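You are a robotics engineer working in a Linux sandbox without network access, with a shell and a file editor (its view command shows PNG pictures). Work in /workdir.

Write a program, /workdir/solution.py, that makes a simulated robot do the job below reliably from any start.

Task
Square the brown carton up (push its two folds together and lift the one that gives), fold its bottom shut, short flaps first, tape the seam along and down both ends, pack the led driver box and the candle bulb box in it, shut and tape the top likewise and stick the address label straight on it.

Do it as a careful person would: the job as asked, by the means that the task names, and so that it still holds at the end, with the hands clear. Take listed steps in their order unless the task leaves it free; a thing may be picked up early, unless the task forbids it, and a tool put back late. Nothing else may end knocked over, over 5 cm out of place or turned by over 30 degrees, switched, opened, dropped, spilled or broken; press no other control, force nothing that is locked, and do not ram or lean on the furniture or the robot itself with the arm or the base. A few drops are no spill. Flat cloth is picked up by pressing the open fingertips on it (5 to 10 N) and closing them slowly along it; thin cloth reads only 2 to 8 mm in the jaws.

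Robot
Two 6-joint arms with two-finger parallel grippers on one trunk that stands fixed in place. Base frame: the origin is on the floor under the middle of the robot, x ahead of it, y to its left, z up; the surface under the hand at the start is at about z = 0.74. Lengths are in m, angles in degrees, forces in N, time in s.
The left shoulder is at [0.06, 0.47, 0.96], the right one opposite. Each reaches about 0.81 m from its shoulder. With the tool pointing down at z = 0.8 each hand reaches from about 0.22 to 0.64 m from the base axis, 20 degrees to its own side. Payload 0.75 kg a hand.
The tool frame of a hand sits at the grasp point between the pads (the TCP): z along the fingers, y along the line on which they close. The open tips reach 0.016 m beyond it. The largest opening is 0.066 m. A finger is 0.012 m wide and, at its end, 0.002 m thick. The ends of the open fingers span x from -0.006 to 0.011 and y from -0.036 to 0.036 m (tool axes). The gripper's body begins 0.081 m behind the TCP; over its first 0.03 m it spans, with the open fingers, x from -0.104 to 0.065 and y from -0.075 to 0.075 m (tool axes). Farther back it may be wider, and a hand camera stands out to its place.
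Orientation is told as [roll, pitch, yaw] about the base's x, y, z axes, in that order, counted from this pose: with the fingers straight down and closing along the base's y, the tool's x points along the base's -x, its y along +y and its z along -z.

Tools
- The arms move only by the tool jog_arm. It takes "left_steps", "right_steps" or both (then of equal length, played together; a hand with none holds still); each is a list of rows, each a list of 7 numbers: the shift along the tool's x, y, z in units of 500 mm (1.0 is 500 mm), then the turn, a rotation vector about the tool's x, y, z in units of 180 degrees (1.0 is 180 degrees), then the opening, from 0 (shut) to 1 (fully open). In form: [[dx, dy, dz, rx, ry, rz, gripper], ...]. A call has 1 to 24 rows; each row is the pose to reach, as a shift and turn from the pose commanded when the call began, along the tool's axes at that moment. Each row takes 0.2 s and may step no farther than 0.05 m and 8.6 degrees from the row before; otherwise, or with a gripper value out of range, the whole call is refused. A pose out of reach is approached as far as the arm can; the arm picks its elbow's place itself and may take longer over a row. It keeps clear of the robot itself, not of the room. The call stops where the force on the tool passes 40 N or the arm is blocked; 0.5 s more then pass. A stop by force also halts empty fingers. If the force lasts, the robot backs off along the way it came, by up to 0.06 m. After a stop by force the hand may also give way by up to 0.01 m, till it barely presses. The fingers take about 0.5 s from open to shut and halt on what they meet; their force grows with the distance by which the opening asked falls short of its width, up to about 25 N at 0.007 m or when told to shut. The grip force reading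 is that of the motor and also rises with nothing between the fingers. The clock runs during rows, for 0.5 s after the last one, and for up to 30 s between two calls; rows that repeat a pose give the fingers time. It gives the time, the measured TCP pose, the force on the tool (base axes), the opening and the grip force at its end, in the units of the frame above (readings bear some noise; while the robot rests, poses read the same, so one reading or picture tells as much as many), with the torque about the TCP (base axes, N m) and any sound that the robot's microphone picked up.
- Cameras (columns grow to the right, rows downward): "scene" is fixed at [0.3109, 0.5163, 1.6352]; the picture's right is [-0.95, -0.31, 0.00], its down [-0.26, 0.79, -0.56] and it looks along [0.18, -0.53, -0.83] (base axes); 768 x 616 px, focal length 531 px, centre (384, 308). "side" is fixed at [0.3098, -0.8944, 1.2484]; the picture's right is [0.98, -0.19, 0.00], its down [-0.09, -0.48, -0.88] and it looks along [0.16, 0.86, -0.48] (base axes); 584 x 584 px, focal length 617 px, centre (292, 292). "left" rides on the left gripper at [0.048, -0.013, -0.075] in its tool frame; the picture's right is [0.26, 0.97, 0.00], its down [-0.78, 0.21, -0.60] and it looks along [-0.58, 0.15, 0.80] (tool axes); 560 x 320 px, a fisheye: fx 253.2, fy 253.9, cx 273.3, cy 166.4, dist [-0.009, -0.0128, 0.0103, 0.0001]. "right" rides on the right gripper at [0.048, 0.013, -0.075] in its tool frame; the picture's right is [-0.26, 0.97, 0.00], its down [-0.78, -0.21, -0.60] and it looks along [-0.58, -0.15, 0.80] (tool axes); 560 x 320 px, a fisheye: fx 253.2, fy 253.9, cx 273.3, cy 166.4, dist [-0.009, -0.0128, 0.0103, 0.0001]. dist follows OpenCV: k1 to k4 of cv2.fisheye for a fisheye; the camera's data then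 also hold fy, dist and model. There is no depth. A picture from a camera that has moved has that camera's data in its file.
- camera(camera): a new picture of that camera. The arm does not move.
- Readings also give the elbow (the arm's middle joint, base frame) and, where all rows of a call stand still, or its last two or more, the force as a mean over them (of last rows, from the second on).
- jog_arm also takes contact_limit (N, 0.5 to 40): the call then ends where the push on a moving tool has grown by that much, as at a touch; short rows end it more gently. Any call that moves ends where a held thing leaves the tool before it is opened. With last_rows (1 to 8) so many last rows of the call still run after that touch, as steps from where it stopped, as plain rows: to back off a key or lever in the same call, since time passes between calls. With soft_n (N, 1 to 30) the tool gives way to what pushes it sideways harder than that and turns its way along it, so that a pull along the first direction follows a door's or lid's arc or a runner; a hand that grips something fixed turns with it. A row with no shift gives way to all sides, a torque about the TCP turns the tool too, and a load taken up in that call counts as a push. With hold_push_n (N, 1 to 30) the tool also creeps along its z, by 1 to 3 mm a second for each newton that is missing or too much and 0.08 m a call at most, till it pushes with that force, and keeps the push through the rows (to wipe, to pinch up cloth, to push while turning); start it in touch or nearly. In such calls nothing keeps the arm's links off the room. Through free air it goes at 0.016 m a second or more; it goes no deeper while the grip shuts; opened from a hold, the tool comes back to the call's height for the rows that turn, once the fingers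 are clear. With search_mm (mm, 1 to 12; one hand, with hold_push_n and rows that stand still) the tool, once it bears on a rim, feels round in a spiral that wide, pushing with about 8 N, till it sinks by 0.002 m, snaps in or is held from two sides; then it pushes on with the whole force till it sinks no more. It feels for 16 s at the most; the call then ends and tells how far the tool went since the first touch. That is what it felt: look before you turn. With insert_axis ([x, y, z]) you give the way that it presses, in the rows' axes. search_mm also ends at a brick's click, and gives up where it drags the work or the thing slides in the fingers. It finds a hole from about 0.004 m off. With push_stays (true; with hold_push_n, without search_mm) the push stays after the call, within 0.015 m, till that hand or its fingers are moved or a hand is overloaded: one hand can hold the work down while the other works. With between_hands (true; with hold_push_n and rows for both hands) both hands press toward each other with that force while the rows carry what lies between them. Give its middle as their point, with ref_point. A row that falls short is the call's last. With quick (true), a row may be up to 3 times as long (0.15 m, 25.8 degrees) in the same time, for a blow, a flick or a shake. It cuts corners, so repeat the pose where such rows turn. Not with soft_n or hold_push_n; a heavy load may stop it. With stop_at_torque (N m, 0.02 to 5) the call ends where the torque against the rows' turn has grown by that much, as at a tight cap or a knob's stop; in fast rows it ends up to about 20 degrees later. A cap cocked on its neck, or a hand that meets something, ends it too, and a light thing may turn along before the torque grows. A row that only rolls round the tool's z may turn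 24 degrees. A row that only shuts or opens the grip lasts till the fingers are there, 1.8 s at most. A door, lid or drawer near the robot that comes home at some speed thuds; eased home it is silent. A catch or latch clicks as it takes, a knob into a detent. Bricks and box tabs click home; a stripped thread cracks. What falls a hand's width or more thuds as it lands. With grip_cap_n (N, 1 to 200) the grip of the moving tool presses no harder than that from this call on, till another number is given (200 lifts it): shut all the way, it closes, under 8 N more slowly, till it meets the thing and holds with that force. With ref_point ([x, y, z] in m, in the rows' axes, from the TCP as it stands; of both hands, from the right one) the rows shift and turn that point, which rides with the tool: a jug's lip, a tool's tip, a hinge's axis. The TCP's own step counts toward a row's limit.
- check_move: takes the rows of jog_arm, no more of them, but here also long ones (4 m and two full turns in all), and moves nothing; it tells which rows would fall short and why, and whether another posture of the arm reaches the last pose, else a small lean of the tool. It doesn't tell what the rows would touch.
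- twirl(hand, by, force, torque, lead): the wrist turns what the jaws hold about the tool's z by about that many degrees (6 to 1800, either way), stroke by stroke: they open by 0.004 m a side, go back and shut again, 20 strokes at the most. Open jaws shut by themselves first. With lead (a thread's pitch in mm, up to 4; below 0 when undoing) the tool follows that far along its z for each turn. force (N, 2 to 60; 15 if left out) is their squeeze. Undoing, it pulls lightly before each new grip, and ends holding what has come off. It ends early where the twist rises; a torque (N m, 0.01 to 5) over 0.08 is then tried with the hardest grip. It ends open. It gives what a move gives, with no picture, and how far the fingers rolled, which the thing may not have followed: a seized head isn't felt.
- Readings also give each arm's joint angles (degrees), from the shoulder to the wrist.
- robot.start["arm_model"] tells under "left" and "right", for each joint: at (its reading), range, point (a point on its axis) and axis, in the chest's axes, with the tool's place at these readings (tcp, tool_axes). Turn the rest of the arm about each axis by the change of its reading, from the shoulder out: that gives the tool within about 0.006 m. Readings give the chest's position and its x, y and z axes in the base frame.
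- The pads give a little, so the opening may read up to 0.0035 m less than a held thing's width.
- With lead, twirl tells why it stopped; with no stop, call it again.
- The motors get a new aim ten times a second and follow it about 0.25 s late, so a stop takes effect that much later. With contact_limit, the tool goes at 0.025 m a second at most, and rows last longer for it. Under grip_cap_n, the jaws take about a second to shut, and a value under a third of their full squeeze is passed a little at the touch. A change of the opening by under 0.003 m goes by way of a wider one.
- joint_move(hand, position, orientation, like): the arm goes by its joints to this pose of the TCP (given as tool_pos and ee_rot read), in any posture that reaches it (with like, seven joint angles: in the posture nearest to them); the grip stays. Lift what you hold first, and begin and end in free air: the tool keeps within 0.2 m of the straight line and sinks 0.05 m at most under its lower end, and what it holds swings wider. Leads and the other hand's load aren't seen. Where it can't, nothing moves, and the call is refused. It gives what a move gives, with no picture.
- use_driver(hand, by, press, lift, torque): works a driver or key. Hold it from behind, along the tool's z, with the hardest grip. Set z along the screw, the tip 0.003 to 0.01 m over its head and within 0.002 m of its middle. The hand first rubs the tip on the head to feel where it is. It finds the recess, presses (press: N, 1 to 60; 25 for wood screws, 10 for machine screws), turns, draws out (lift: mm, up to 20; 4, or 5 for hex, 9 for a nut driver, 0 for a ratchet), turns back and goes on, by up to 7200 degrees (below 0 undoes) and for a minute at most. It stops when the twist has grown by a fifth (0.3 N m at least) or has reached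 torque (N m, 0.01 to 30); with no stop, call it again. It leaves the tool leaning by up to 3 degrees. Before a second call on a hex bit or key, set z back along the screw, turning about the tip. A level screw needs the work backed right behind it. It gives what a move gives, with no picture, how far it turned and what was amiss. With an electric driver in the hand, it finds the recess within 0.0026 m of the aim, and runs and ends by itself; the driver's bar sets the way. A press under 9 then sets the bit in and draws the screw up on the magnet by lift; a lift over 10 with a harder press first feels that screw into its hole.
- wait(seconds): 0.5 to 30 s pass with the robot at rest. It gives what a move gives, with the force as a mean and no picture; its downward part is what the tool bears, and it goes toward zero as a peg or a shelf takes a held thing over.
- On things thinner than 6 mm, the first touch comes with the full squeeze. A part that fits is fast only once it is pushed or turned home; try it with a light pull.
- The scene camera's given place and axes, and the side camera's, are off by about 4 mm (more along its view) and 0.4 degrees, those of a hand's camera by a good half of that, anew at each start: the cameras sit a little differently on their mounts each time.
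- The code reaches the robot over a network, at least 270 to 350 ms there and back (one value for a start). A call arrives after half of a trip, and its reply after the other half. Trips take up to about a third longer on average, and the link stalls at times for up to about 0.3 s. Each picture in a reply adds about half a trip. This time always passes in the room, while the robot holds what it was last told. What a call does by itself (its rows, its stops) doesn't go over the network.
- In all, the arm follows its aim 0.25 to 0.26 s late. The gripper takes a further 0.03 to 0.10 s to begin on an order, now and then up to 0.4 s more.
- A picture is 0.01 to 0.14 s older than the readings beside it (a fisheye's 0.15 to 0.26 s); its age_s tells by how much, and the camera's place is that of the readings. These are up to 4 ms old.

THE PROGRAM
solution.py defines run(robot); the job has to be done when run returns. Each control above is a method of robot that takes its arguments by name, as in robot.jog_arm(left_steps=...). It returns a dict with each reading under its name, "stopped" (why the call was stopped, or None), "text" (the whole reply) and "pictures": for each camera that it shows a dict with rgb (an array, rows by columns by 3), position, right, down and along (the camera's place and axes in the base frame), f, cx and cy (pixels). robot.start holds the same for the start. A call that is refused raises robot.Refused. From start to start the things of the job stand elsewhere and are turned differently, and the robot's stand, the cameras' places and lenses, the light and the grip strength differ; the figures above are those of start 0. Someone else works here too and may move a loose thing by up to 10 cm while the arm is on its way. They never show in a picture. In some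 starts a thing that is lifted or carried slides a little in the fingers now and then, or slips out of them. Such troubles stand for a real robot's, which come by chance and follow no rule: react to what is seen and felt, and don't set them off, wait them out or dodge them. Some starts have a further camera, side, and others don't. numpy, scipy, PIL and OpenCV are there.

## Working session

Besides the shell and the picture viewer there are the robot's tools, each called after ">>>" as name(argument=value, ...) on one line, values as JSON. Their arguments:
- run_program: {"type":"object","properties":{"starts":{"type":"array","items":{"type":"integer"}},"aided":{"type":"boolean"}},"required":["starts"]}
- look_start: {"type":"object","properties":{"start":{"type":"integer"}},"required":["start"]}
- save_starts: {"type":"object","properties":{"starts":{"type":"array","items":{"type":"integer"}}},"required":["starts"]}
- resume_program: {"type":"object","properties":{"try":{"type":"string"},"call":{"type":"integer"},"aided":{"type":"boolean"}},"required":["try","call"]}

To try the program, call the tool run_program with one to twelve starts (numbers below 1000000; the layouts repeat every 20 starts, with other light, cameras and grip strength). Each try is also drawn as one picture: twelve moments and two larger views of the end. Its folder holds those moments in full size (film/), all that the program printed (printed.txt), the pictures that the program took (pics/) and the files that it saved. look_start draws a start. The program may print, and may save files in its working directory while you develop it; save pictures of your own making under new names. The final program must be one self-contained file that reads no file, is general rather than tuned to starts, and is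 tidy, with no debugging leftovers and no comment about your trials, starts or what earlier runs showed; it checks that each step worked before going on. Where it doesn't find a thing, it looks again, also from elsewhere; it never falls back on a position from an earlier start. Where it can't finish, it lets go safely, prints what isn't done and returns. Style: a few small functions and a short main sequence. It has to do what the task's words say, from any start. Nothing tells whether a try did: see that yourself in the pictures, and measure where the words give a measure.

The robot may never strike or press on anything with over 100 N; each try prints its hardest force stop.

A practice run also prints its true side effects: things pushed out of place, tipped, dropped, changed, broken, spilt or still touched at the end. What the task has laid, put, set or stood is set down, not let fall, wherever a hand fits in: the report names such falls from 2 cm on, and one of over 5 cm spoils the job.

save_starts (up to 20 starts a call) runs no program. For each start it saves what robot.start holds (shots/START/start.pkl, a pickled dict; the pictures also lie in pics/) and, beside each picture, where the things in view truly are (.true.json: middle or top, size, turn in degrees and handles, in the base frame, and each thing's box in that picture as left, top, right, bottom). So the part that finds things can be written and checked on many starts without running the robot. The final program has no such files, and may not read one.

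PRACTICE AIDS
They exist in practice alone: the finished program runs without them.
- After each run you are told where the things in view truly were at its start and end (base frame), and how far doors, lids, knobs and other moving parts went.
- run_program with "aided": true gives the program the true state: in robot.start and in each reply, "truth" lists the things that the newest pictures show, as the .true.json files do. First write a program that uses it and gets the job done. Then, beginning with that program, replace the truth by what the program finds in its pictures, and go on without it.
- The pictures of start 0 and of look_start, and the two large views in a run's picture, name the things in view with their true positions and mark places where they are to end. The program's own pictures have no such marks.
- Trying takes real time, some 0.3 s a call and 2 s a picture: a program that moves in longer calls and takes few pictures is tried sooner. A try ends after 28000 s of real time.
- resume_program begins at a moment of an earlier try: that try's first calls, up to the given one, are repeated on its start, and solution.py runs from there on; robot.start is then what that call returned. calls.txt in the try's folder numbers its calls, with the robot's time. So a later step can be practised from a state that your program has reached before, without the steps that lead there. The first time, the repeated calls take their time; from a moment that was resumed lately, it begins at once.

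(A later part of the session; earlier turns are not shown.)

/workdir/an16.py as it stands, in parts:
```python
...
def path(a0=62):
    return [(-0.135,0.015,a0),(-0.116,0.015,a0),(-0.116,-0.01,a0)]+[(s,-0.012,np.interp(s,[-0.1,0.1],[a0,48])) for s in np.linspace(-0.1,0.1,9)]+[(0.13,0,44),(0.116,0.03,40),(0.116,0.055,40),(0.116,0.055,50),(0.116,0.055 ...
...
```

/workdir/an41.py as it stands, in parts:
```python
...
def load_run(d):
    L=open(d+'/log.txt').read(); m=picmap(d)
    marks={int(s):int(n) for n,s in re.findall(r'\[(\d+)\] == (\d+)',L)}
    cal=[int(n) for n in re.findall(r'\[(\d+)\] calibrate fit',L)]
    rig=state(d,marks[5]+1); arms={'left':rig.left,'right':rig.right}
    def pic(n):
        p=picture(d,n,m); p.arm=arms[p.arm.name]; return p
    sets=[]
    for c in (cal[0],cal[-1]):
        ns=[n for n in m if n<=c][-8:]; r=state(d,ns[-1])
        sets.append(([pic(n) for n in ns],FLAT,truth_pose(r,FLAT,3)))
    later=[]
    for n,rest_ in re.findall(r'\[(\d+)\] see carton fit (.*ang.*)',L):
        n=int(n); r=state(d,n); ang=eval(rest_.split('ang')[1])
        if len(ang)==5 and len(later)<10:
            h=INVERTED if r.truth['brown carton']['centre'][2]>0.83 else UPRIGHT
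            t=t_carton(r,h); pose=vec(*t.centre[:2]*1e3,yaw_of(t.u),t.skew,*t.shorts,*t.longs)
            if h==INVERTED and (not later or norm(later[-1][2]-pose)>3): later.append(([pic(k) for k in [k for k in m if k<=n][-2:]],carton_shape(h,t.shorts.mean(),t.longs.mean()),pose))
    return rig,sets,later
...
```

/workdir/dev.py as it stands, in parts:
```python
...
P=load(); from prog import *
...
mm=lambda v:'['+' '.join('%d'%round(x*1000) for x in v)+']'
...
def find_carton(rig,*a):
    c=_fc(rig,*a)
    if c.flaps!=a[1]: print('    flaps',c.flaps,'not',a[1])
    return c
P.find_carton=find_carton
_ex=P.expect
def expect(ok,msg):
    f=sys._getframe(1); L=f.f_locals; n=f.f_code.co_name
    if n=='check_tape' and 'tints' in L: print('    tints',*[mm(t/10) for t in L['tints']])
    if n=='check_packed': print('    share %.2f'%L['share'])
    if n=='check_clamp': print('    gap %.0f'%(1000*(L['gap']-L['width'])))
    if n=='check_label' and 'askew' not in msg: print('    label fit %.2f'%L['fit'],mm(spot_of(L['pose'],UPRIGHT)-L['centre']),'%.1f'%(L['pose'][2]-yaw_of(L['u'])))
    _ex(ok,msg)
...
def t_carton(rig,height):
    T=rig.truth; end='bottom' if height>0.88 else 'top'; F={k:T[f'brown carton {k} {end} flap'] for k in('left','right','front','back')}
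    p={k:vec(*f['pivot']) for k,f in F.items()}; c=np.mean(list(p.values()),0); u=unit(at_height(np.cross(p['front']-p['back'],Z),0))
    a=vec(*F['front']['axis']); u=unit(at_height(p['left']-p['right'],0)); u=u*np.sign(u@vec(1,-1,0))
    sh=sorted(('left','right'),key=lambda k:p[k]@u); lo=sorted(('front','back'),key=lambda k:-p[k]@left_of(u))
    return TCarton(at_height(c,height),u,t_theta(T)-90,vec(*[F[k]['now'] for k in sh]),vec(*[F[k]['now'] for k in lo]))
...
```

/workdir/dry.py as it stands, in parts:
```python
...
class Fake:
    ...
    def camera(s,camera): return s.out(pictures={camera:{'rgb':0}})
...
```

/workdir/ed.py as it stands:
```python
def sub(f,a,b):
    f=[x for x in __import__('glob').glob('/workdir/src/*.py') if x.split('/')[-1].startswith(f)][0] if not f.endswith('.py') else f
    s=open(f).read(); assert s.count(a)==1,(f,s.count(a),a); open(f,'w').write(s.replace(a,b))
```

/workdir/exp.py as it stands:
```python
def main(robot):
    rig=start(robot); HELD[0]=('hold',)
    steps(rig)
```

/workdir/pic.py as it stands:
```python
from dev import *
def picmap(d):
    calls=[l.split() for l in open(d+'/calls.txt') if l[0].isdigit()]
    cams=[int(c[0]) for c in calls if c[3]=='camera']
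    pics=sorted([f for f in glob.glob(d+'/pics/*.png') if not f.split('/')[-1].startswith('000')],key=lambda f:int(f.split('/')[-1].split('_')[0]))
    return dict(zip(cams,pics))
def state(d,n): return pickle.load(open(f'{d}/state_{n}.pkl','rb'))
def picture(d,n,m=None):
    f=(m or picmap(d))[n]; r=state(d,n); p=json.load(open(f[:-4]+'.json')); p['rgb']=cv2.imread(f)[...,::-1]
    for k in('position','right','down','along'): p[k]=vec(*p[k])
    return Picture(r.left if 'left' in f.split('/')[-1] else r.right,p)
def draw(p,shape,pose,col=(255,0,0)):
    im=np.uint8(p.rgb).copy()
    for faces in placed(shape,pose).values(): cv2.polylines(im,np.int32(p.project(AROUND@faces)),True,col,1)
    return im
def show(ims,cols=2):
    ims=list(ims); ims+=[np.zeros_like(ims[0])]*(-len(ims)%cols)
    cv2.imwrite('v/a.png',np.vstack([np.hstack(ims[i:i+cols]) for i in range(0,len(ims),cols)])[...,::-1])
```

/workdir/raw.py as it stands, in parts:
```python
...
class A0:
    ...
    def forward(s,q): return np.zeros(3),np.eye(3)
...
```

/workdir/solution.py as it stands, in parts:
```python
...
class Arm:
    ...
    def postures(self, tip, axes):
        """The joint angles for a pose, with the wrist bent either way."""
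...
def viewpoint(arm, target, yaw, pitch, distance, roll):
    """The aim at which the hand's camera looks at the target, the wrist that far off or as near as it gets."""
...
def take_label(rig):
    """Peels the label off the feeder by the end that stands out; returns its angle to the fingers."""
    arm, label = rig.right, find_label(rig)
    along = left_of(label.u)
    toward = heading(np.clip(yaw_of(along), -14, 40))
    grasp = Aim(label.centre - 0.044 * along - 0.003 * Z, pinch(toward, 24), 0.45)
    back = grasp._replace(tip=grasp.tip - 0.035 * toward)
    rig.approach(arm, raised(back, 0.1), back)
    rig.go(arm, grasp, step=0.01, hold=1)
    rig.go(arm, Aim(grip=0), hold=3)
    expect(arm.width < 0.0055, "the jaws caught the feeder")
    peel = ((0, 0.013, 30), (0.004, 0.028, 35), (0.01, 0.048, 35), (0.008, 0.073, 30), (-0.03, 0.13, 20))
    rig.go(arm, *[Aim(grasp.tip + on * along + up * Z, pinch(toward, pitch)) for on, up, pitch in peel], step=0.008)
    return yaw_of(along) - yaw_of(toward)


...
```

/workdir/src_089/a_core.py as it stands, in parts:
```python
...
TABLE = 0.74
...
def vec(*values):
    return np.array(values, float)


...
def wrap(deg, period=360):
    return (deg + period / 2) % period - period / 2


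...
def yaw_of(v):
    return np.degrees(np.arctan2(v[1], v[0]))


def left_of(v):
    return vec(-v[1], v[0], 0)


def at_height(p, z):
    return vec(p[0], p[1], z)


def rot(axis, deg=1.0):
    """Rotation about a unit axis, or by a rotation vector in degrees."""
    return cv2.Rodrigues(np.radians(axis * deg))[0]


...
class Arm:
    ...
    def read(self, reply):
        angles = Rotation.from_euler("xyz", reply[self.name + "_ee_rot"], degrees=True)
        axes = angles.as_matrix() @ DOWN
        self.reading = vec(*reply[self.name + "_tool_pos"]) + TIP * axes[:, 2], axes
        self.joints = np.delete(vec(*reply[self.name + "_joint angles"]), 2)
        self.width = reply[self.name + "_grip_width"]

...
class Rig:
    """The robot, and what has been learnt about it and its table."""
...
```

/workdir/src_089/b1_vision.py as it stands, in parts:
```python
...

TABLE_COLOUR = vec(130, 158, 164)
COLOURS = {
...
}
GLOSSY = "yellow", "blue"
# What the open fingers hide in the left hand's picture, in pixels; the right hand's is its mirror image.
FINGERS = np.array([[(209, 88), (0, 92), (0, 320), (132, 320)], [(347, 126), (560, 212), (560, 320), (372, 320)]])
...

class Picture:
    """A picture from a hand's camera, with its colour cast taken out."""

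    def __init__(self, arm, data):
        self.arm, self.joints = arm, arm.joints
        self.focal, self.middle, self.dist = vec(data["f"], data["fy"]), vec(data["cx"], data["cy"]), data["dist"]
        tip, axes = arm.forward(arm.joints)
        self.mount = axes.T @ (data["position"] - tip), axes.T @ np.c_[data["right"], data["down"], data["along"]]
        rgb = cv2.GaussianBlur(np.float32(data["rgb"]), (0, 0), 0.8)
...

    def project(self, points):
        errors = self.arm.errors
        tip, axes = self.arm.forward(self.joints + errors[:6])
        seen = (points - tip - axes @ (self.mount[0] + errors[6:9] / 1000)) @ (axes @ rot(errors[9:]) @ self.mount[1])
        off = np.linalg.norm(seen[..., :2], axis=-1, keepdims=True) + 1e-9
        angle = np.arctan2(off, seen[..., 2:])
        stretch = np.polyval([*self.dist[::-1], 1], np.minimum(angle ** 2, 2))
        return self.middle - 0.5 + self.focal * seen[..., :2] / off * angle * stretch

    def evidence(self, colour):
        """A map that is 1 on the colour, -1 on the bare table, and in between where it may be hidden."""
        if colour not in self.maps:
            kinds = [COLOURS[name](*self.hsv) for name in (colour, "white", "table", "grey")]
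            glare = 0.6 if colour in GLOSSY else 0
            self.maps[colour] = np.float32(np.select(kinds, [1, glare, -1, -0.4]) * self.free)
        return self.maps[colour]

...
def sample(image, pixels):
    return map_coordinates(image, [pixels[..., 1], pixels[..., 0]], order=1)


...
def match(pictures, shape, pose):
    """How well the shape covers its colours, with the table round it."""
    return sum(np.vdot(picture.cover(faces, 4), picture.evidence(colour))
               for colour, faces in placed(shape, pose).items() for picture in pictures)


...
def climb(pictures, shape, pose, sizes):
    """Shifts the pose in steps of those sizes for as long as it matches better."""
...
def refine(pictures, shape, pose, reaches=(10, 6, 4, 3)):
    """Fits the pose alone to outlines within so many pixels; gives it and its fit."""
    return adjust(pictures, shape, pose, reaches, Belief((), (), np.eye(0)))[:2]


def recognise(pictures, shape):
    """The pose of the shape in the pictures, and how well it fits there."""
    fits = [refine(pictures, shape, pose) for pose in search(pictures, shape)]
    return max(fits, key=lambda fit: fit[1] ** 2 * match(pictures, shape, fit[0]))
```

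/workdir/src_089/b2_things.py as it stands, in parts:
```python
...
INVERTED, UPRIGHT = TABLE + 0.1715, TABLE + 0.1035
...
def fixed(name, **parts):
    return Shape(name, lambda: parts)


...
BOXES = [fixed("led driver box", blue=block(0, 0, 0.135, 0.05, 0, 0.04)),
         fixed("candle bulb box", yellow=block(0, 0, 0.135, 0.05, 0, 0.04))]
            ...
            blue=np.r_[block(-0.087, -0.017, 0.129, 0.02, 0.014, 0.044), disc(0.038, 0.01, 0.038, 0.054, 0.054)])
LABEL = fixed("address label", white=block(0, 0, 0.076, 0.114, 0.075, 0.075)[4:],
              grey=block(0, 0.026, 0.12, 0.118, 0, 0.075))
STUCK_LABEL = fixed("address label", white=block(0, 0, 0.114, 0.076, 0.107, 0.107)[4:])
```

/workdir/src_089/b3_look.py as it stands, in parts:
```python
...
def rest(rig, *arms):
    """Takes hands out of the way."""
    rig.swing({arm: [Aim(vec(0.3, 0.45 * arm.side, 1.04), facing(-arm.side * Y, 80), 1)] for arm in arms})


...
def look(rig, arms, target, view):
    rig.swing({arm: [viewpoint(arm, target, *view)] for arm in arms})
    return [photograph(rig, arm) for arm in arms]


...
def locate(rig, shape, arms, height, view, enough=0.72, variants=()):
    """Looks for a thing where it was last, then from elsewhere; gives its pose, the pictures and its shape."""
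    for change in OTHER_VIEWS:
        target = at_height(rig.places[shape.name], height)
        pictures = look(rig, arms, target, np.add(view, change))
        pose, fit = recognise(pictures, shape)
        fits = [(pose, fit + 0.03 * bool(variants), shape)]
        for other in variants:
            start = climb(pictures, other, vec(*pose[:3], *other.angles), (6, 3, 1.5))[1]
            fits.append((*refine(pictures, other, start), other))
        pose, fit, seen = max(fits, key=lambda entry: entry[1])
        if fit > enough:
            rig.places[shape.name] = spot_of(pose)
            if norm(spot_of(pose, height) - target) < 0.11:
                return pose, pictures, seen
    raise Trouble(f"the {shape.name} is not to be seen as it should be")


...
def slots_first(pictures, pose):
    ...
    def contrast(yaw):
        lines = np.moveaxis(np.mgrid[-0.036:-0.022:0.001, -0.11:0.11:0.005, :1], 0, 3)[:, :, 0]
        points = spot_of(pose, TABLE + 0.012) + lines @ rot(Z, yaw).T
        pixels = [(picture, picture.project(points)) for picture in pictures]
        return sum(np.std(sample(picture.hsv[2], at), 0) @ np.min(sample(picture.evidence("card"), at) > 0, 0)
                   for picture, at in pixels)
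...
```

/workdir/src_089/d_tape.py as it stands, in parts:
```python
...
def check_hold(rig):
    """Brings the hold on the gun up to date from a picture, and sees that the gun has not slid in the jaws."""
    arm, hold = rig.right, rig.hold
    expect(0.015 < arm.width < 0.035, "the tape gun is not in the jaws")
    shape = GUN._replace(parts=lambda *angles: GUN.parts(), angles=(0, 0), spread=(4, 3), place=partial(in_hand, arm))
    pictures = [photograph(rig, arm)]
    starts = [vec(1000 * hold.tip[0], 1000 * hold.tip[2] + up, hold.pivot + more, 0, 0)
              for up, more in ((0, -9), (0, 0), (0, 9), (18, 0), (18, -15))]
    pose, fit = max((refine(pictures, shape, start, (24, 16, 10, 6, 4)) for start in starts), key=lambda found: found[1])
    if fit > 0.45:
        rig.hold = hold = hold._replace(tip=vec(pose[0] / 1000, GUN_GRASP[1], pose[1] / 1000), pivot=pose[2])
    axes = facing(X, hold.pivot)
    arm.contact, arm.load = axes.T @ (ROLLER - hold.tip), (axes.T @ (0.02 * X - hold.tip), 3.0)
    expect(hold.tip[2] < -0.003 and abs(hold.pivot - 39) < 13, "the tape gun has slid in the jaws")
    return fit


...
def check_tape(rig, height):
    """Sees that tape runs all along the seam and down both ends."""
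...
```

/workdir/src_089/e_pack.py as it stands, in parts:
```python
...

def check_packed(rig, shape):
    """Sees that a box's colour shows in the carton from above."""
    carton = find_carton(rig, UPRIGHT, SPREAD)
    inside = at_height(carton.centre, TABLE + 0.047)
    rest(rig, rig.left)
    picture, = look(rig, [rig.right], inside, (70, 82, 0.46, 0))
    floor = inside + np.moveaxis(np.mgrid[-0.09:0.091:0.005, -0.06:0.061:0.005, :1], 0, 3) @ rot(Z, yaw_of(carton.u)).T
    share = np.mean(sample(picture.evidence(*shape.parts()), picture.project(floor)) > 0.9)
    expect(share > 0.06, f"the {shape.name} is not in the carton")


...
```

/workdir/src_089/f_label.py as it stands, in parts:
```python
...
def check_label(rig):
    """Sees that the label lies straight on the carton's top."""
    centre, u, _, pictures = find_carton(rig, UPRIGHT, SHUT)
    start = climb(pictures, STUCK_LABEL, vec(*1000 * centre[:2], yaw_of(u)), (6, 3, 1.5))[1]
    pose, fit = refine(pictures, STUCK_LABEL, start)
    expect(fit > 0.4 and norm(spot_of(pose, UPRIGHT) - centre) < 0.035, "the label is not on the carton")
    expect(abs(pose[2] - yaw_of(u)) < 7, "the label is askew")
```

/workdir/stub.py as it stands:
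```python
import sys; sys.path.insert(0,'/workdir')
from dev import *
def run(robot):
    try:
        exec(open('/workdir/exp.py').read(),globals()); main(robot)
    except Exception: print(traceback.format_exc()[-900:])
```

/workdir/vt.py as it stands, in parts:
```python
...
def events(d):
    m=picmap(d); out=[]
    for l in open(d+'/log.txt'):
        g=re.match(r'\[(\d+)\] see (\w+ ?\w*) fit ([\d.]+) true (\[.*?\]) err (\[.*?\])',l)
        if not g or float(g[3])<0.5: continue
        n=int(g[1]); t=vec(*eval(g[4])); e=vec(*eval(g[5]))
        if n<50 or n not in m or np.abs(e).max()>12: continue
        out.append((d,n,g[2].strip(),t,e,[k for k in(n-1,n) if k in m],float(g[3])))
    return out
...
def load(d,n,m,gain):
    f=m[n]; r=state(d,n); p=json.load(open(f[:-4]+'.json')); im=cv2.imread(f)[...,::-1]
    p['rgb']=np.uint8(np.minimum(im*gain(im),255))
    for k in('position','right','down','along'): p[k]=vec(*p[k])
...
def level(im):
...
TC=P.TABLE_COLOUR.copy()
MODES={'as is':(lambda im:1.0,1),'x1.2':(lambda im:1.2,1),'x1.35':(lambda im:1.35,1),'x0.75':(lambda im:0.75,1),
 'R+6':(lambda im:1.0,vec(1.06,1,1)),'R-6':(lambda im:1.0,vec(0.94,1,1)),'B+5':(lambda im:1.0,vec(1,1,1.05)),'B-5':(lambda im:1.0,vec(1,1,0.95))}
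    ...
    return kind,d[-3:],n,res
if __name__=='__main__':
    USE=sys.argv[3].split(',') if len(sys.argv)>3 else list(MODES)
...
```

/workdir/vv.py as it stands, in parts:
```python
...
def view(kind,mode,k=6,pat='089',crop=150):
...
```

View /workdir/v/a.png

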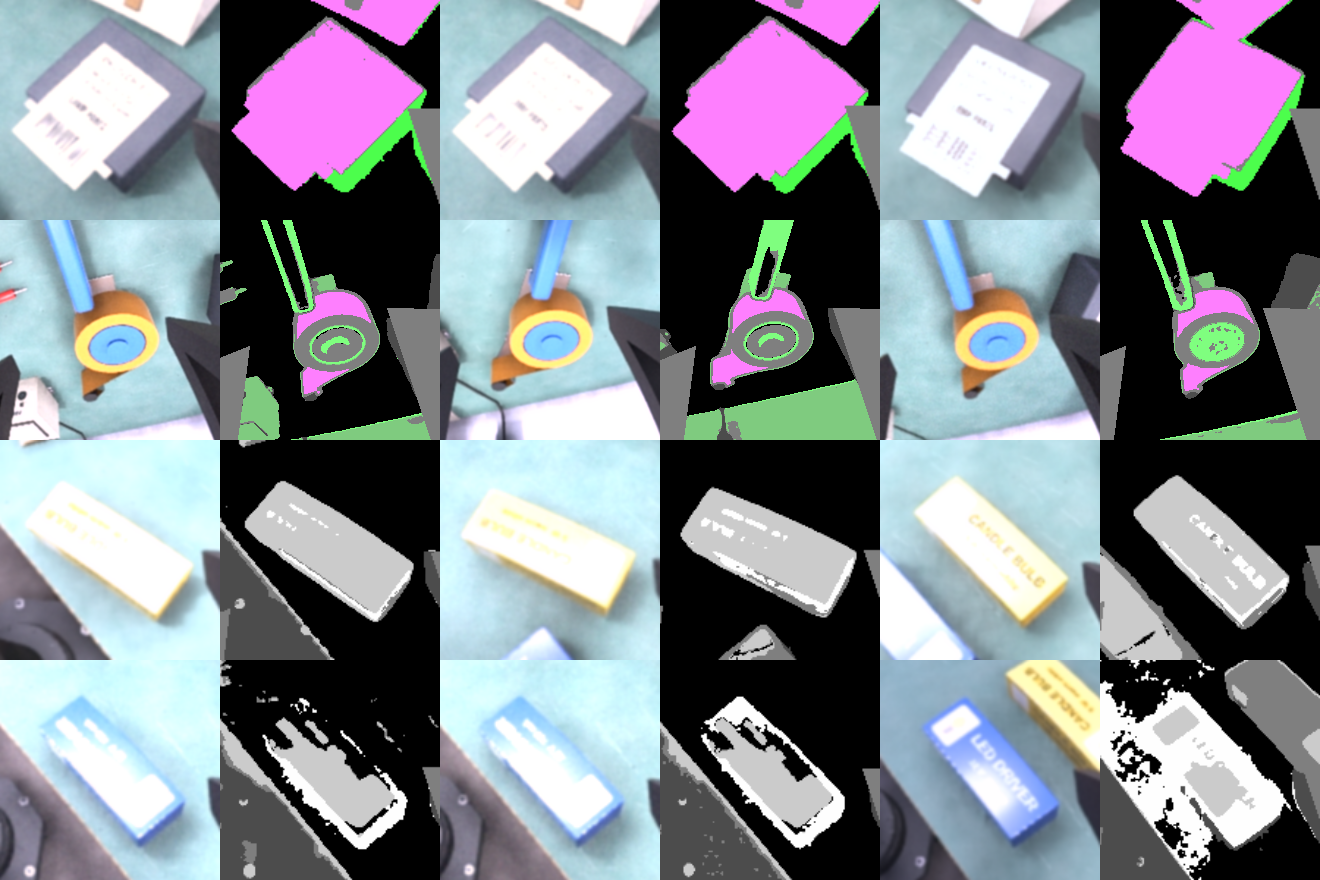

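```bash
cd /workdir && cp -r src src_090 && python3 - <<'E'
import re
f='/workdir/src/b1_vision.py'; s=open(f).read()
a=s.index('TABLE_COLOUR = '); b=s.index('GLOSSY =')
s=s[:a]+'''TABLE_COLOUR = vec(0.565, 0.686, 0.712)
# By hue, saturation and brightness; that is 1 only where the picture is burnt out, which shifts the hue.
COLOURS = {
    "table": lambda h, s, v: (h > 160) & (h < 204) & (s > 0.09) & (s < 0.45) & (v > 0.15),
    "card": lambda h, s, v: (h > 10) & (h < 62) & (s > 0.1) & (v > 0.12) & ((h < 42) | (s < 0.33)),
    "lit card": lambda h, s, v: (h > 10) & (h < 62) & (s > 0.08) & (v > 0.42) & ((h < 42) | (s < 0.33)),
    "orange": lambda h, s, v: (h > 12) & np.where(v < 1, (h < 45) & (s > 0.5), (h < 58) & (s > 0.42)) & (v > 0.15),
    "yellow": lambda h, s, v: (h > 42 - 3 * (s > 0.55)) & (h < 75) & (s > np.where(v > 0.75, 0.17, 0.3)) & (v > 0.25),
    "blue": lambda h, s, v: (h > np.where((v < 1) | (s < 0.3), 204, 190)) & (h < 238) & (v > 0.22)
                            & (s > np.where(v > 0.8, 0.17, 0.36)),
    "white": lambda h, s, v: (s < np.where((h > 120) & (h < 204), 0.08, 0.17)) & (v > 0.74),
    "grey": lambda h, s, v: (h > 204) & (h < 320) & (s < 0.36) & (v < 0.7),
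}
'''+s[b:]
a=s.index('class Picture:'); b=s.index('    def project')
s=s[:a]+'''def true_colours(raw):
    """A picture without its colour cast, and its hue, saturation and brightness; the table is the measure."""
    r, g, b = np.moveaxis(raw, 2, 0)
    table = raw[(r < 0.93 * g) & (b > 0.86 * g) & (b < 1.16 * g) & (g > 70)]
    if len(table) < 2000:
        table = 255 * TABLE_COLOUR[None]
    gain = TABLE_COLOUR / np.median(table[table[:, 1] <= max(248, np.percentile(table[:, 1], 20))], 0)
    rgb = np.float32(np.minimum(raw * gain / gain.min(), 255))
    h, s, v = np.moveaxis(cv2.cvtColor(rgb, cv2.COLOR_RGB2HSV), 2, 0)
    exposure = np.median(table[:, 1]) / (255 * TABLE_COLOUR[1])
    pale = (r > 250) & (s < 0.12) & (exposure > 1.2)    # in so bright a picture, card is burnt white too
    h[pale], s[pale] = 40, 0.12
    return rgb, (h, s, np.where(v > 252, 1, np.minimum(v * gain.min() / gain[1] / 255 / exposure, 0.99)))


class Picture:
    """A picture from a hand's camera."""

    def __init__(self, arm, data):
        self.arm, self.joints = arm, arm.joints
        self.focal, self.middle, self.dist = vec(data["f"], data["fy"]), vec(data["cx"], data["cy"]), data["dist"]
        tip, axes = arm.forward(arm.joints)
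        self.mount = axes.T @ (data["position"] - tip), axes.T @ np.c_[data["right"], data["down"], data["along"]]
        self.rgb, self.hsv = true_colours(cv2.GaussianBlur(np.float32(data["rgb"]), (0, 0), 0.8))
        self.free = np.ones(self.rgb.shape[:2], np.float32)
        cv2.fillPoly(self.free, np.int32((FINGERS - (280, 0)) * (arm.side, 1) + (280, 0)), 0)
        self.maps = {}

'''+s[b:]
open(f,'w').write(s)
E
export OMP_NUM_THREADS=1 OPENBLAS_NUM_THREADS=1 && time python3 vt.py '089_start*' 2
```

```text
addres  n  8 as is 0.79/0/1 | x1.2 0.78/0/1 | x1.35 0.77/0/1 | x0.75 0.77/0/1 | R+6 0.76/0/1 | R-6 0.77/0/1 | B+5 0.74/0/1 | B-5 0.78/0/1
candle  n 22 as is 0.87/0/1 | x1.2 0.93/1/1 | x1.35 0.65/3/1 | x0.75 0.87/0/1 | R+6 0.79/1/1 | R-6 0.86/0/1 | B+5 0.87/1/1 | B-5 0.86/0/1
flat    n 59 as is 0.91/0/1 | x1.2 0.85/2/2 | x1.35 0.76/2/3 | x0.75 0.91/0/1 | R+6 0.90/0/1 | R-6 0.92/1/1 | B+5 0.92/0/1 | B-5 0.90/0/1
led dr  n 16 as is 0.86/0/1 | x1.2 0.90/0/1 | x1.35 0.66/2/1 | x0.75 0.85/0/1 | R+6 0.86/0/1 | R-6 0.86/0/0 | B+5 0.82/0/1 | B-5 0.85/0/1
stand   n157 as is 0.87/0/1 | x1.2 0.87/2/1 | x1.35 0.86/1/1 | x0.75 0.86/0/1 | R+6 0.87/0/1 | R-6 0.87/0/1 | B+5 0.87/0/1 | B-5 0.86/0/1
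tape g  n 13 as is 0.92/0/0 | x1.2 0.92/0/1 | x1.35 0.90/0/1 | x0.75 0.92/0/0 | R+6 0.91/0/0 | R-6 0.92/0/0 | B+5 0.93/0/0 | B-5 0.92/0/0
tube    n 17 as is 0.78/1/1 | x1.2 0.76/1/1 | x1.35 0.77/1/1 | x0.75 0.77/1/1 | R+6 0.76/1/1 | R-6 0.79/1/1 | B+5 0.78/1/1 | B-5 0.78/1/1
real	0m58.203s
user	1m42.051s
sys	0m5.142s
```

```bash
cd /workdir && python3 - <<'E'
from ed import sub
f='/workdir/src/b1_vision.py'; s=open(f).read()
s=s.replace('TABLE_COLOUR = vec(0.565, 0.686, 0.712)','TABLE_COLOUR = vec(144, 175, 182)')
a=s.index('def true_colours'); b=s.index('class Picture:')
s=s[:a]+'''def true_colours(raw):
    """A picture without its colour cast, and its hue, saturation and brightness; the table is the measure."""
    r, g, b = np.moveaxis(raw, 2, 0)
    table = raw[(r < 0.93 * g) & (b > 0.86 * g) & (b < 1.16 * g) & (g > 70) & (g < 250)]
    gain = TABLE_COLOUR / np.median(table, 0) if len(table) > 2000 else np.ones(3)
    rgb = np.float32(np.minimum(raw * gain / gain.min(), 255))
    h, s, v = np.moveaxis(cv2.cvtColor(rgb / 255, cv2.COLOR_RGB2HSV), 2, 0)
    pale = (r > 250) & (s < 0.12) & (gain[1] < 0.87)    # in so bright a picture, card is burnt white too
    h[pale], s[pale] = 40, 0.12
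    return rgb, (h, s, np.where(v > 0.99, 1, np.minimum(v * gain.min(), 0.99)))


'''+s[b:]
open(f,'w').write(s)
sub('e','''def check_packed(rig, shape):
    """Sees that a box's colour shows in the carton from above."""
    carton = find_carton(rig, UPRIGHT, SPREAD)
    inside = at_height(carton.centre, TABLE + 0.047)
    rest(rig, rig.left)
    picture, = look(rig, [rig.right], inside, (70, 82, 0.46, 0))
    floor = inside + np.moveaxis(np.mgrid[-0.09:0.091:0.005, -0.06:0.061:0.005, :1], 0, 3) @ rot(Z, yaw_of(carton.u)).T
    share = np.mean(sample(picture.evidence(*shape.parts()), picture.project(floor)) > 0.9)
    expect(share > 0.06, f"the {shape.name} is not in the carton")
''','''def share_inside(rig, shape, carton, view):
    """How much of the carton's floor shows a box's colour from a view."""
    inside = at_height(carton.centre, TABLE + 0.047)
    picture, = look(rig, [rig.right], inside, view)
    floor = np.moveaxis(np.mgrid[-0.09:0.091:0.005, -0.06:0.061:0.005, :1], 0, 3) @ rot(Z, yaw_of(carton.u)).T
    return np.mean(sample(picture.evidence(*shape.parts()), picture.project(inside + floor)) > 0.9)


def check_packed(rig, shape):
    """Sees a box in the carton from above; if its top glares, from aslant."""
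    carton = find_carton(rig, UPRIGHT, SPREAD)
    rest(rig, rig.left)
    views = (70, 82, 0.46, 0), (20, 66, 0.46, 0), (110, 66, 0.46, 0)
    expect(any(share_inside(rig, shape, carton, view) > 0.05 for view in views), f"the {shape.name} is not in the carton")
''')
s=open('dev.py').read().replace("    if n=='check_packed': print('    share %.2f'%L['share'])\n","")
s=s.replace("_ex=P.expect\n","_si=P.share_inside\ndef share_inside(*a):\n    r=_si(*a); print('    share %.2f'%r); return r\nP.share_inside=share_inside\n_ex=P.expect\n")
open('dev.py','w').write(s)
E
cat > rp.py <<'E'
"""replays checks on recorded pictures under changed exposure"""
from vt import *
import io,contextlib
class Out(Exception): pass
def replay(d,n0,mode,f):
    m=picmap(d); todo=[n for n in m if n>=n0]; rig=state(d,n0); gain,cast=MODES[mode]; P.TABLE_COLOUR=TC*cast
    def photo(rig,arm):
        n=todo.pop(0)
        if (arm.name in m[n].split('/')[-1])==False or n>n0+LIM[0]: raise Out
        return load(d,n,m,gain)
    P.photograph=photo; P.Rig.swing=lambda *a:None; rig.home=None; buf=io.StringIO()
    with contextlib.redirect_stdout(buf):
        try: f(rig); res='ok'
        except Out: res='more views'
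        except Trouble as t: res=str(t)
    return res,buf.getvalue()
LIM=[9]
def jobs(d):
    L=open(d+'/log.txt').read().split('\n'); step=0; n=0
    for i,l in enumerate(L):
        g=re.match(r'\[(\d+)\] == (\d+)',l); step=int(g[2]) if g else step
        g=re.match(r'\[(\d+)\] see carton',l); n=int(g[1]) if g else n
        if l.startswith('    tints'): yield d,n-1,'tape',INVERTED if step==8 else UPRIGHT,l
        if l.startswith('    share'): yield d,n-1,'pack',step-11,l
        if l.startswith('    label fit'): yield d,n-1,'label',0,l
def do(j):
    d,n,kind,a,l=j; LIM[0]={'tape':6,'pack':5,'label':1}[kind]
    f={'tape':lambda r:P.check_tape(r,a),'pack':lambda r:P.check_packed(r,BOXES[a]),'label':P.check_label}[kind]; out=[]
    for mode in USE:
        res,txt=replay(d,n,mode,f); nums=[float(x) for x in re.findall(r'-?[\d.]+',''.join(x for x in txt.split('\n') if x.split()[:1] in(['tints'],['share'],['label'])))]
        out.append(('%g'%(min(nums) if kind=='tape' else nums[0]) if nums else '-')+('' if res=='ok' else '!')+('(%.0f)'%nums[-1] if kind=='label' and nums else ''))
    return kind,a,d[-3:],n,out
if __name__=='__main__':
    USE=sys.argv[3].split(',')
    J=[j for pat in sys.argv[1].split(',') for d in sorted(glob.glob('runs/'+pat)) for j in jobs(d) if j[2] in sys.argv[2]]
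    R=mp.Pool(2).map(do,J,1)
    for key in sorted({r[:2] for r in R}):
        print(key)
        for i,mode in enumerate(USE): print('  %-6s'%mode,' '.join(r[4][i] for r in R if r[:2]==key))
E
export OMP_NUM_THREADS=1 OPENBLAS_NUM_THREADS=1 && time timeout 560 python3 rp.py '089_start*' label,tape 'as is,x1.2,x1.35,x0.75'
```

```text
('label', 0)
  as is  0.97(4) 0.79(1) 0.86(-1) 1(-0) 1(1) 0.94(-1) 0.97(0) 0.89(-0) 1(5) 1(-1) 0.73(-0) 1(1)
  x1.2   0.61(4) 0.59(1) 0.28!(-0) 0.83(0) 0.67(1) 0.39!(-4) 0.42!(0) 0.38!(-0) 1(5) 0.66(-2) 0.28!(-0) 0.39!(-0)
  x1.35  0.42!(1) 0.54(1) 0.22!(-0) 0.39!(-0) 0.42!(0) 0.39!(-1) 0.41!(0) 0.15!(1) 0.85(5) 0.44!(-1) 0.23!(-1) 0.35!(0)
  x0.75  0.99(4) 0.79(1) 0.86(-1) 1(-0) 1(1) 1(-1) 1(0) 0.89(-0) 1(5) 1(-1) 0.88(-0) 1(0)
('tape', 0.8435)
  as is  15 19 1! 20 16 20 19 21 23 17 19 13 14
  x1.2   14 19 1! 20 15 21 19 21 23 17 19 19 13
  x1.35  15 19 1! 20 15 21 19 20 23 17 19 19 13
  x0.75  16 19 1! 20 16 20 19 22 23 17 19 16 15
('tape', 0.9115)
  as is  21 21 19 20 21 20 26 22 8 20 18 26
  x1.2   22 21 19 20 21 20 25 22 8 20 19 25
  x1.35  22 21 19 20 21 20 25 22 8 20 18 25
  x0.75  22 21 19 20 21 20 26 22 8 20 19 25
real	1m39.339s
user	3m9.346s
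sys	0m1.758s
```

```bash
cd /workdir && export OMP_NUM_THREADS=1 OPENBLAS_NUM_THREADS=1 && time timeout 560 python3 rp.py '089_start*' pack 'as is,x1.35,R+6,B+5'
```

```text
('pack', 0)
  as is  0.23 0.23 0! 0! 0.22 0.2 0.21 0! 0.22 0.22 0.2 0.22 0.22 0.2 0.21
  x1.35  0.2 0.17 0! 0! 0.15 0.18 0.17 0! 0.18 0.16 0.16 0.2 0.17 0.15 0.17
  R+6    0.17 0.18 0! 0! 0.17 0.16 0.17 0! 0.18 0.19 0.18 0.15 0.14 0.16 0.18
  B+5    0.23 0.23 0! 0! 0.22 0.2 0.21 0! 0.22 0.22 0.21 0.21 0.21 0.21 0.21
('pack', 1)
  as is  0.22 0.17 0.21 0.12 0.1 0.11 0.21 0! 0.16 0.09 0.01! 0.13 0.22 0.12
  x1.35  0.22 0.15 0.13 0.14 0.03! 0.06 0.18 0! 0.11 0.14 0! 0.12 0.17 0.07
  R+6    0.16 0.13 0.16 0.04! 0.08 0.1 0.15 0! 0.13 0.03! 0! 0.09 0.19 0.1
  B+5    0.21 0.15 0.19 0.09 0.08 0.09 0.2 0! 0.15 0.07 0.01! 0.09 0.21 0.11
real	1m16.659s
user	2m25.769s
sys	0m1.270s
```

```bash
cd /workdir && python3 - <<'E'
from ed import sub
sub('f','''    """Sees that the label lies straight on the carton's top."""
    centre, u, _, pictures = find_carton(rig, UPRIGHT, SHUT)
    start = climb(pictures, STUCK_LABEL, vec(*1000 * centre[:2], yaw_of(u)), (6, 3, 1.5))[1]
    pose, fit = refine(pictures, STUCK_LABEL, start)
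''','''    """Sees that the label lies straight on the carton's top, in the picture that shows it better."""
    centre, u, _, pictures = find_carton(rig, UPRIGHT, SHUT)
    starts = [climb([picture], STUCK_LABEL, vec(*1000 * centre[:2], yaw_of(u)), (6, 3, 1.5))[1] for picture in pictures]
    pose, fit = best_of(refine([picture], STUCK_LABEL, start) for picture, start in zip(pictures, starts))
''')
sub('/workdir/src/b1_vision.py','''def recognise(pictures, shape):''','''def best_of(fits):
    return max(fits, key=lambda entry: entry[1])


def recognise(pictures, shape):''')
sub('/workdir/src/b3_look.py','pose, fit, seen = max(fits, key=lambda entry: entry[1])','pose, fit, seen = best_of(fits)')
sub('d','pose, fit = max((refine(pictures, shape, start, (24, 16, 10, 6, 4)) for start in starts), key=lambda found: found[1])','pose, fit = best_of(refine(pictures, shape, start, (24, 16, 10, 6, 4)) for start in starts)')
E
export OMP_NUM_THREADS=1 OPENBLAS_NUM_THREADS=1 && time timeout 560 python3 rp.py '089_start*' label 'as is,x1.2,x1.35,x0.75'; python3 vt.py '089_start*' 2
```

```text
('label', 0)
  as is  1(4) 1(1) 1(-1) 1(0) 1(1) 1(-0) 1(0) 1(-0) 1(5) 1(-1) 1(-0) 1(0)
  x1.2   1(4) 1(1) 0.44!(1) 1(0) 0.97(1) 0.44!(-0) 0.39!(2) 0.44!(-0) 1(5) 1(-1) 0.44!(-0) 0.43(-1)
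  x1.35  0.67(4) 0.89(1) 0.34!(-0) 0.36!(6) 0.44!(-1) 0.42!(-0) 0.36!(0) 0.33!(-0) 1(4) 0.78(-2) 0.34!(-0) 0.34!(1)
  x0.75  1(4) 1(1) 1(-1) 1(0) 1(1) 1(-0) 1(0) 1(-0) 1(5) 1(-1) 1(-0) 1(0)
addres  n  8 as is 0.79/0/1 | x1.2 0.78/0/1 | x1.35 0.77/0/1 | x0.75 0.77/0/1 | R+6 0.76/0/1 | R-6 0.77/0/1 | B+5 0.73/0/1 | B-5 0.78/0/1
candle  n 22 as is 0.87/0/1 | x1.2 0.93/1/1 | x1.35 0.67/3/1 | x0.75 0.87/0/1 | R+6 0.79/1/1 | R-6 0.86/0/1 | B+5 0.87/1/1 | B-5 0.87/0/1
flat    n 59 as is 0.91/0/1 | x1.2 0.88/1/2 | x1.35 0.76/3/3 | x0.75 0.91/0/1 | R+6 0.90/0/1 | R-6 0.91/1/1 | B+5 0.93/0/1 | B-5 0.90/0/1
led dr  n 16 as is 0.86/0/1 | x1.2 0.90/0/1 | x1.35 0.67/2/1 | x0.75 0.86/0/1 | R+6 0.86/0/1 | R-6 0.86/0/0 | B+5 0.83/0/1 | B-5 0.85/0/1
stand   n157 as is 0.87/0/1 | x1.2 0.87/0/1 | x1.35 0.87/0/1 | x0.75 0.86/0/1 | R+6 0.87/0/1 | R-6 0.87/0/1 | B+5 0.86/0/1 | B-5 0.86/0/1
tape g  n 13 as is 0.92/0/0 | x1.2 0.91/0/1 | x1.35 0.90/0/1 | x0.75 0.92/0/0 | R+6 0.91/0/0 | R-6 0.92/0/0 | B+5 0.93/0/1 | B-5 0.92/0/0
tube    n 17 as is 0.78/1/1 | x1.2 0.76/1/1 | x1.35 0.77/1/1 | x0.75 0.77/1/1 | R+6 0.76/1/1 | R-6 0.78/1/1 | B+5 0.78/1/1 | B-5 0.78/1/1
real	0m34.652s
user	1m6.581s
sys	0m0.398s
```

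```bash
cd /workdir && python3 - <<'E'
from rp import *
ims=[]
for s in(32,41,43):
    d=f'runs/089_start{s}'; j=[j for j in jobs(d) if j[2]=='label'][0]; n=j[1]; m=picmap(d)
    for k in(n,n+1):
        p=load(d,k,m,lambda im:1.2); t=state(d,k).truth['address label']; c=np.int32(p.project(vec(*t['centre']))); c=np.clip(c,80,(480,240))
        cut=lambda im:cv2.resize(im[c[1]-80:c[1]+80,c[0]-80:c[0]+80],(260,260))
        ims+=[cut(np.uint8(p.rgb)),cut(np.uint8(np.repeat((p.evidence('white')[...,None]+1)*127,3,2)))]; print(s,level(np.uint8(p.rgb)))
show(ims,4)
E
```

```text
32 205.0
32 193.0
41 179.0
41 198.0
43 206.0
43 189.0
```

View /workdir/v/a.png

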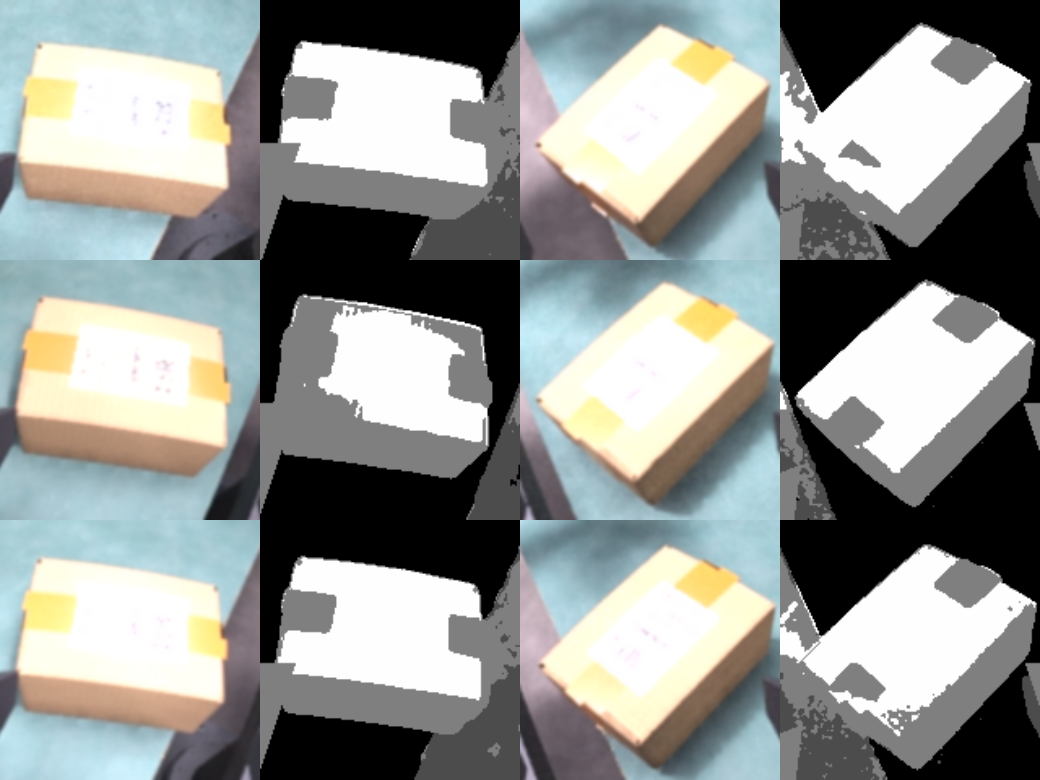

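```bash
cd /workdir && python3 - <<'E'
from ed import sub
f='/workdir/src/b1_vision.py'
sub(f,'''    """A picture without its colour cast, and its hue, saturation and brightness; the table is the measure."""
''','''    """Takes the colour cast and the exposure out of a picture, with the table as the measure.

    Gives the picture, its hue, saturation and brightness, and where it is so bright that card would show white.
    """
''')
sub(f,'''    pale = (r > 250) & (s < 0.12) & (gain[1] < 0.87)    # in so bright a picture, card is burnt white too
    h[pale], s[pale] = 40, 0.12
    return rgb, (h, s, np.where(v > 0.99, 1, np.minimum(v * gain.min(), 0.99)))
''','''    v = np.where(v > 0.99, 1, np.minimum(v * gain.min(), 0.99))
    return rgb, (h, s, v), (r > 250) & (s < 0.12) & (gain[1] < 0.87)
''')
sub(f,'self.rgb, self.hsv = true_colours','self.rgb, self.hsv, self.burnt = true_colours')
sub(f,'''            glare = 0.6 if''','''            kinds[0] |= self.burnt & ("card" in colour)
            glare = 0.6 if''')
sub(f,'''    "grey": lambda''','''    "paper": lambda h, s, v: (s < np.where(v < 1, 0.17, 0.05)) & (v > 0.74),
    "grey": lambda''')
sub('/workdir/src/b2_things.py','STUCK_LABEL = fixed("address label", white=','STUCK_LABEL = fixed("address label", paper=')
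sub('/workdir/src/b3_look.py','np.std(sample(picture.hsv[2], at), 0)','np.std(sample(picture.rgb[..., 1], at), 0)')
E
export OMP_NUM_THREADS=1 OPENBLAS_NUM_THREADS=1 && time timeout 560 python3 rp.py '089_start*' label 'as is,x1.2,x1.35,x0.75,R+6,B-5'; python3 vt.py '089_start*' 2 'as is,x1.2,x1.35'
```

```text
('label', 0)
  as is  1(4) 1(1) 1(-1) 1(0) 1(1) 1(-0) 1(0) 1(-0) 1(5) 1(-1) 1(-0) 1(0)
  x1.2   1(4) 1(1) 0.74(-1) 1(0) 1(1) 1(-0) 0.8(-0) 0.61(-0) 1(4) 1(-1) 0.77(-0) 0.65(0)
  x1.35  0.75(4) 0.94(1) 0.42!(1) 1(0) 0.74(0) 0.42!(-1) 0.42!(1) 0.39!(-0) 1(4) 0.89(-2) 0.42!(-0) 0.31!(-2)
  x0.75  1(4) 1(1) 1(-1) 1(0) 1(1) 1(-0) 1(0) 1(-0) 1(5) 1(-1) 1(-0) 1(0)
  R+6    1(4) 1(1) 1(-1) 1(0) 1(1) 1(-0) 1(0) 1(-0) 1(5) 1(-1) 1(-0) 1(0)
  B-5    1(4) 1(1) 1(-1) 1(0) 1(1) 1(-0) 1(0) 1(-1) 1(5) 1(-1) 1(-0) 1(0)
addres  n  8 as is 0.79/0/1 | x1.2 0.78/0/1 | x1.35 0.77/0/1
candle  n 22 as is 0.87/0/1 | x1.2 0.93/1/1 | x1.35 0.67/3/1
flat    n 59 as is 0.91/0/1 | x1.2 0.88/1/2 | x1.35 0.76/3/3
led dr  n 16 as is 0.86/0/1 | x1.2 0.90/0/1 | x1.35 0.67/2/1
stand   n157 as is 0.87/0/1 | x1.2 0.87/0/1 | x1.35 0.87/0/1
tape g  n 13 as is 0.92/0/0 | x1.2 0.91/0/1 | x1.35 0.90/0/1
tube    n 17 as is 0.78/1/1 | x1.2 0.76/1/1 | x1.35 0.77/1/1
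real	0m55.268s
user	1m42.580s
sys	0m0.631s
```

```bash
cd /workdir && python3 - <<'E'
from pic import *
rows=[]
for d in sorted(glob.glob('runs/08[5-9]_start*')):
    if not os.path.exists(d+'/log.txt') or 'DONE' not in open(d+'/log.txt').read(): continue
    ns=sorted(int(f.split('_')[-1][:-4]) for f in glob.glob(d+'/state_*.pkl'))
    a=state(d,[n for n in ns if n>60][0]).truth; r=state(d,ns[-1]); b=r.truth
    if 'address label' not in a: continue
    c=t_carton(r,UPRIGHT); e=wrap(b['address label']['yaw']-yaw_of(c.u),90); off=vec(*b['address label']['centre'])-c.centre
    rows.append((a['address label']['yaw'],d[5:8],d.split('start')[1],round(e,1),round(1e3*off@c.u),round(1e3*off@left_of(c.u))))
for r in sorted(rows): print('%.0f %s/%s e=%.1f off %d %d;'%r,end=' ')
E
```

```text
-124 087/15 e=3.4 off 3 0; -124 089/55 e=4.4 off 1 0; -117 089/24 e=3.2 off -4 -5; -116 088/33 e=3.5 off -4 -3; -110 088/29 e=2.2 off -3 -4; -110 089/29 e=1.0 off -5 -5; -106 085/0 e=1.6 off -1 -3; -106 089/40 e=0.9 off -4 -2; -105 088/22 e=1.0 off -2 -1; -97 088/26 e=-0.8 off -5 -4; -97 089/56 e=-0.6 off -4 -4; -96 088/25 e=-0.7 off -6 -1; -96 089/57 e=-0.7 off -1 -3; -95 085/7 e=-0.1 off 0 -4; -95 086/7 e=21.3 off 221 285; -95 087/7 e=-0.3 off -3 -7; -95 089/34 e=0.6 off -3 -2; -95 089/47 e=0.3 off -1 -4; -93 087/1 e=-0.7 off 2 -6; -93 087/3 e=0.2 off -6 0; -93 089/41 e=0.1 off -4 -1; -93 089/43 e=0.2 off -6 -2; -88 088/32 e=-0.8 off 1 -4; -88 089/32 e=-0.5 off -4 -1; -85 089/59 e=-0.7 off -6 -1; -84 088/30 e=0.3 off 3 -2; -79 088/28 e=0.3 off -7 -6; -66 088/38 e=-1.1 off -5 -2; -62 088/31 e=0.6 off -5 -2; 
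```

```bash
cd /workdir && cp solution.py solution_090.py && python3 - <<'E'
from ed import sub
sub('f','''    return yaw_of(along) - yaw_of(toward)
''','''    return 0.78 * (yaw_of(along) - yaw_of(toward))    # bent by the peeling, it swings toward the fingers' line
''')
from dev import *
# reach of the packing check's extra views
rig=pickle.load(open('runs/089_start41/state_341.pkl','rb'))
for x,y in((0.36,-0.03),(0.37,0.01),(0.41,-0.03)):
    for view in((70, 82, 0.46, 0), (20, 66, 0.46, 0), (110, 66, 0.46, 0)):
        a=viewpoint(rig.right,vec(x,y,0.787),*view); print(view,mm(a.tip),a.axes[:,2].round(2),rig.right.postures(*a[:2])[0].round())
E
cp stub.py solution.py; cp -r src src_091
```

```text
(70, 82, 0.46, 0) [358 -34 1035] [ 0.09  0.26 -0.96] [ 54.  23.  61.   4.  80. 155.]
(20, 66, 0.46, 0) [292 -55 1024] [ 0.5   0.18 -0.85] [  72.    8.   90.  -28.   64. -120.]
(110, 66, 0.46, 0) [385 -98 1024] [-0.18  0.5  -0.85] [ 36.  18.  75.  31.  78. 102.]
(70, 82, 0.46, 0) [364 -3 1027] [ 0.13  0.29 -0.95] [ 56.  28.  56.   4.  78. 155.]
(20, 66, 0.46, 0) [302 -15 1024] [ 0.5   0.18 -0.85] [  72.   16.   79.  -27.   67. -121.]
(110, 66, 0.46, 0) [395 -58 1024] [-0.18  0.5  -0.85] [ 39.  25.  64.  31.  80. 107.]
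(70, 82, 0.46, 0) [405 -40 1029] [ 0.12  0.28 -0.95] [ 49.  27.  56.   5.  80. 155.]
(20, 66, 0.46, 0) [342 -55 1024] [ 0.5   0.18 -0.85] [  65.   11.   86.  -25.   62. -127.]
(110, 66, 0.46, 0) [435 -98 1024] [-0.18  0.5  -0.85] [ 33.  27.  61.  31.  85. 102.]
```

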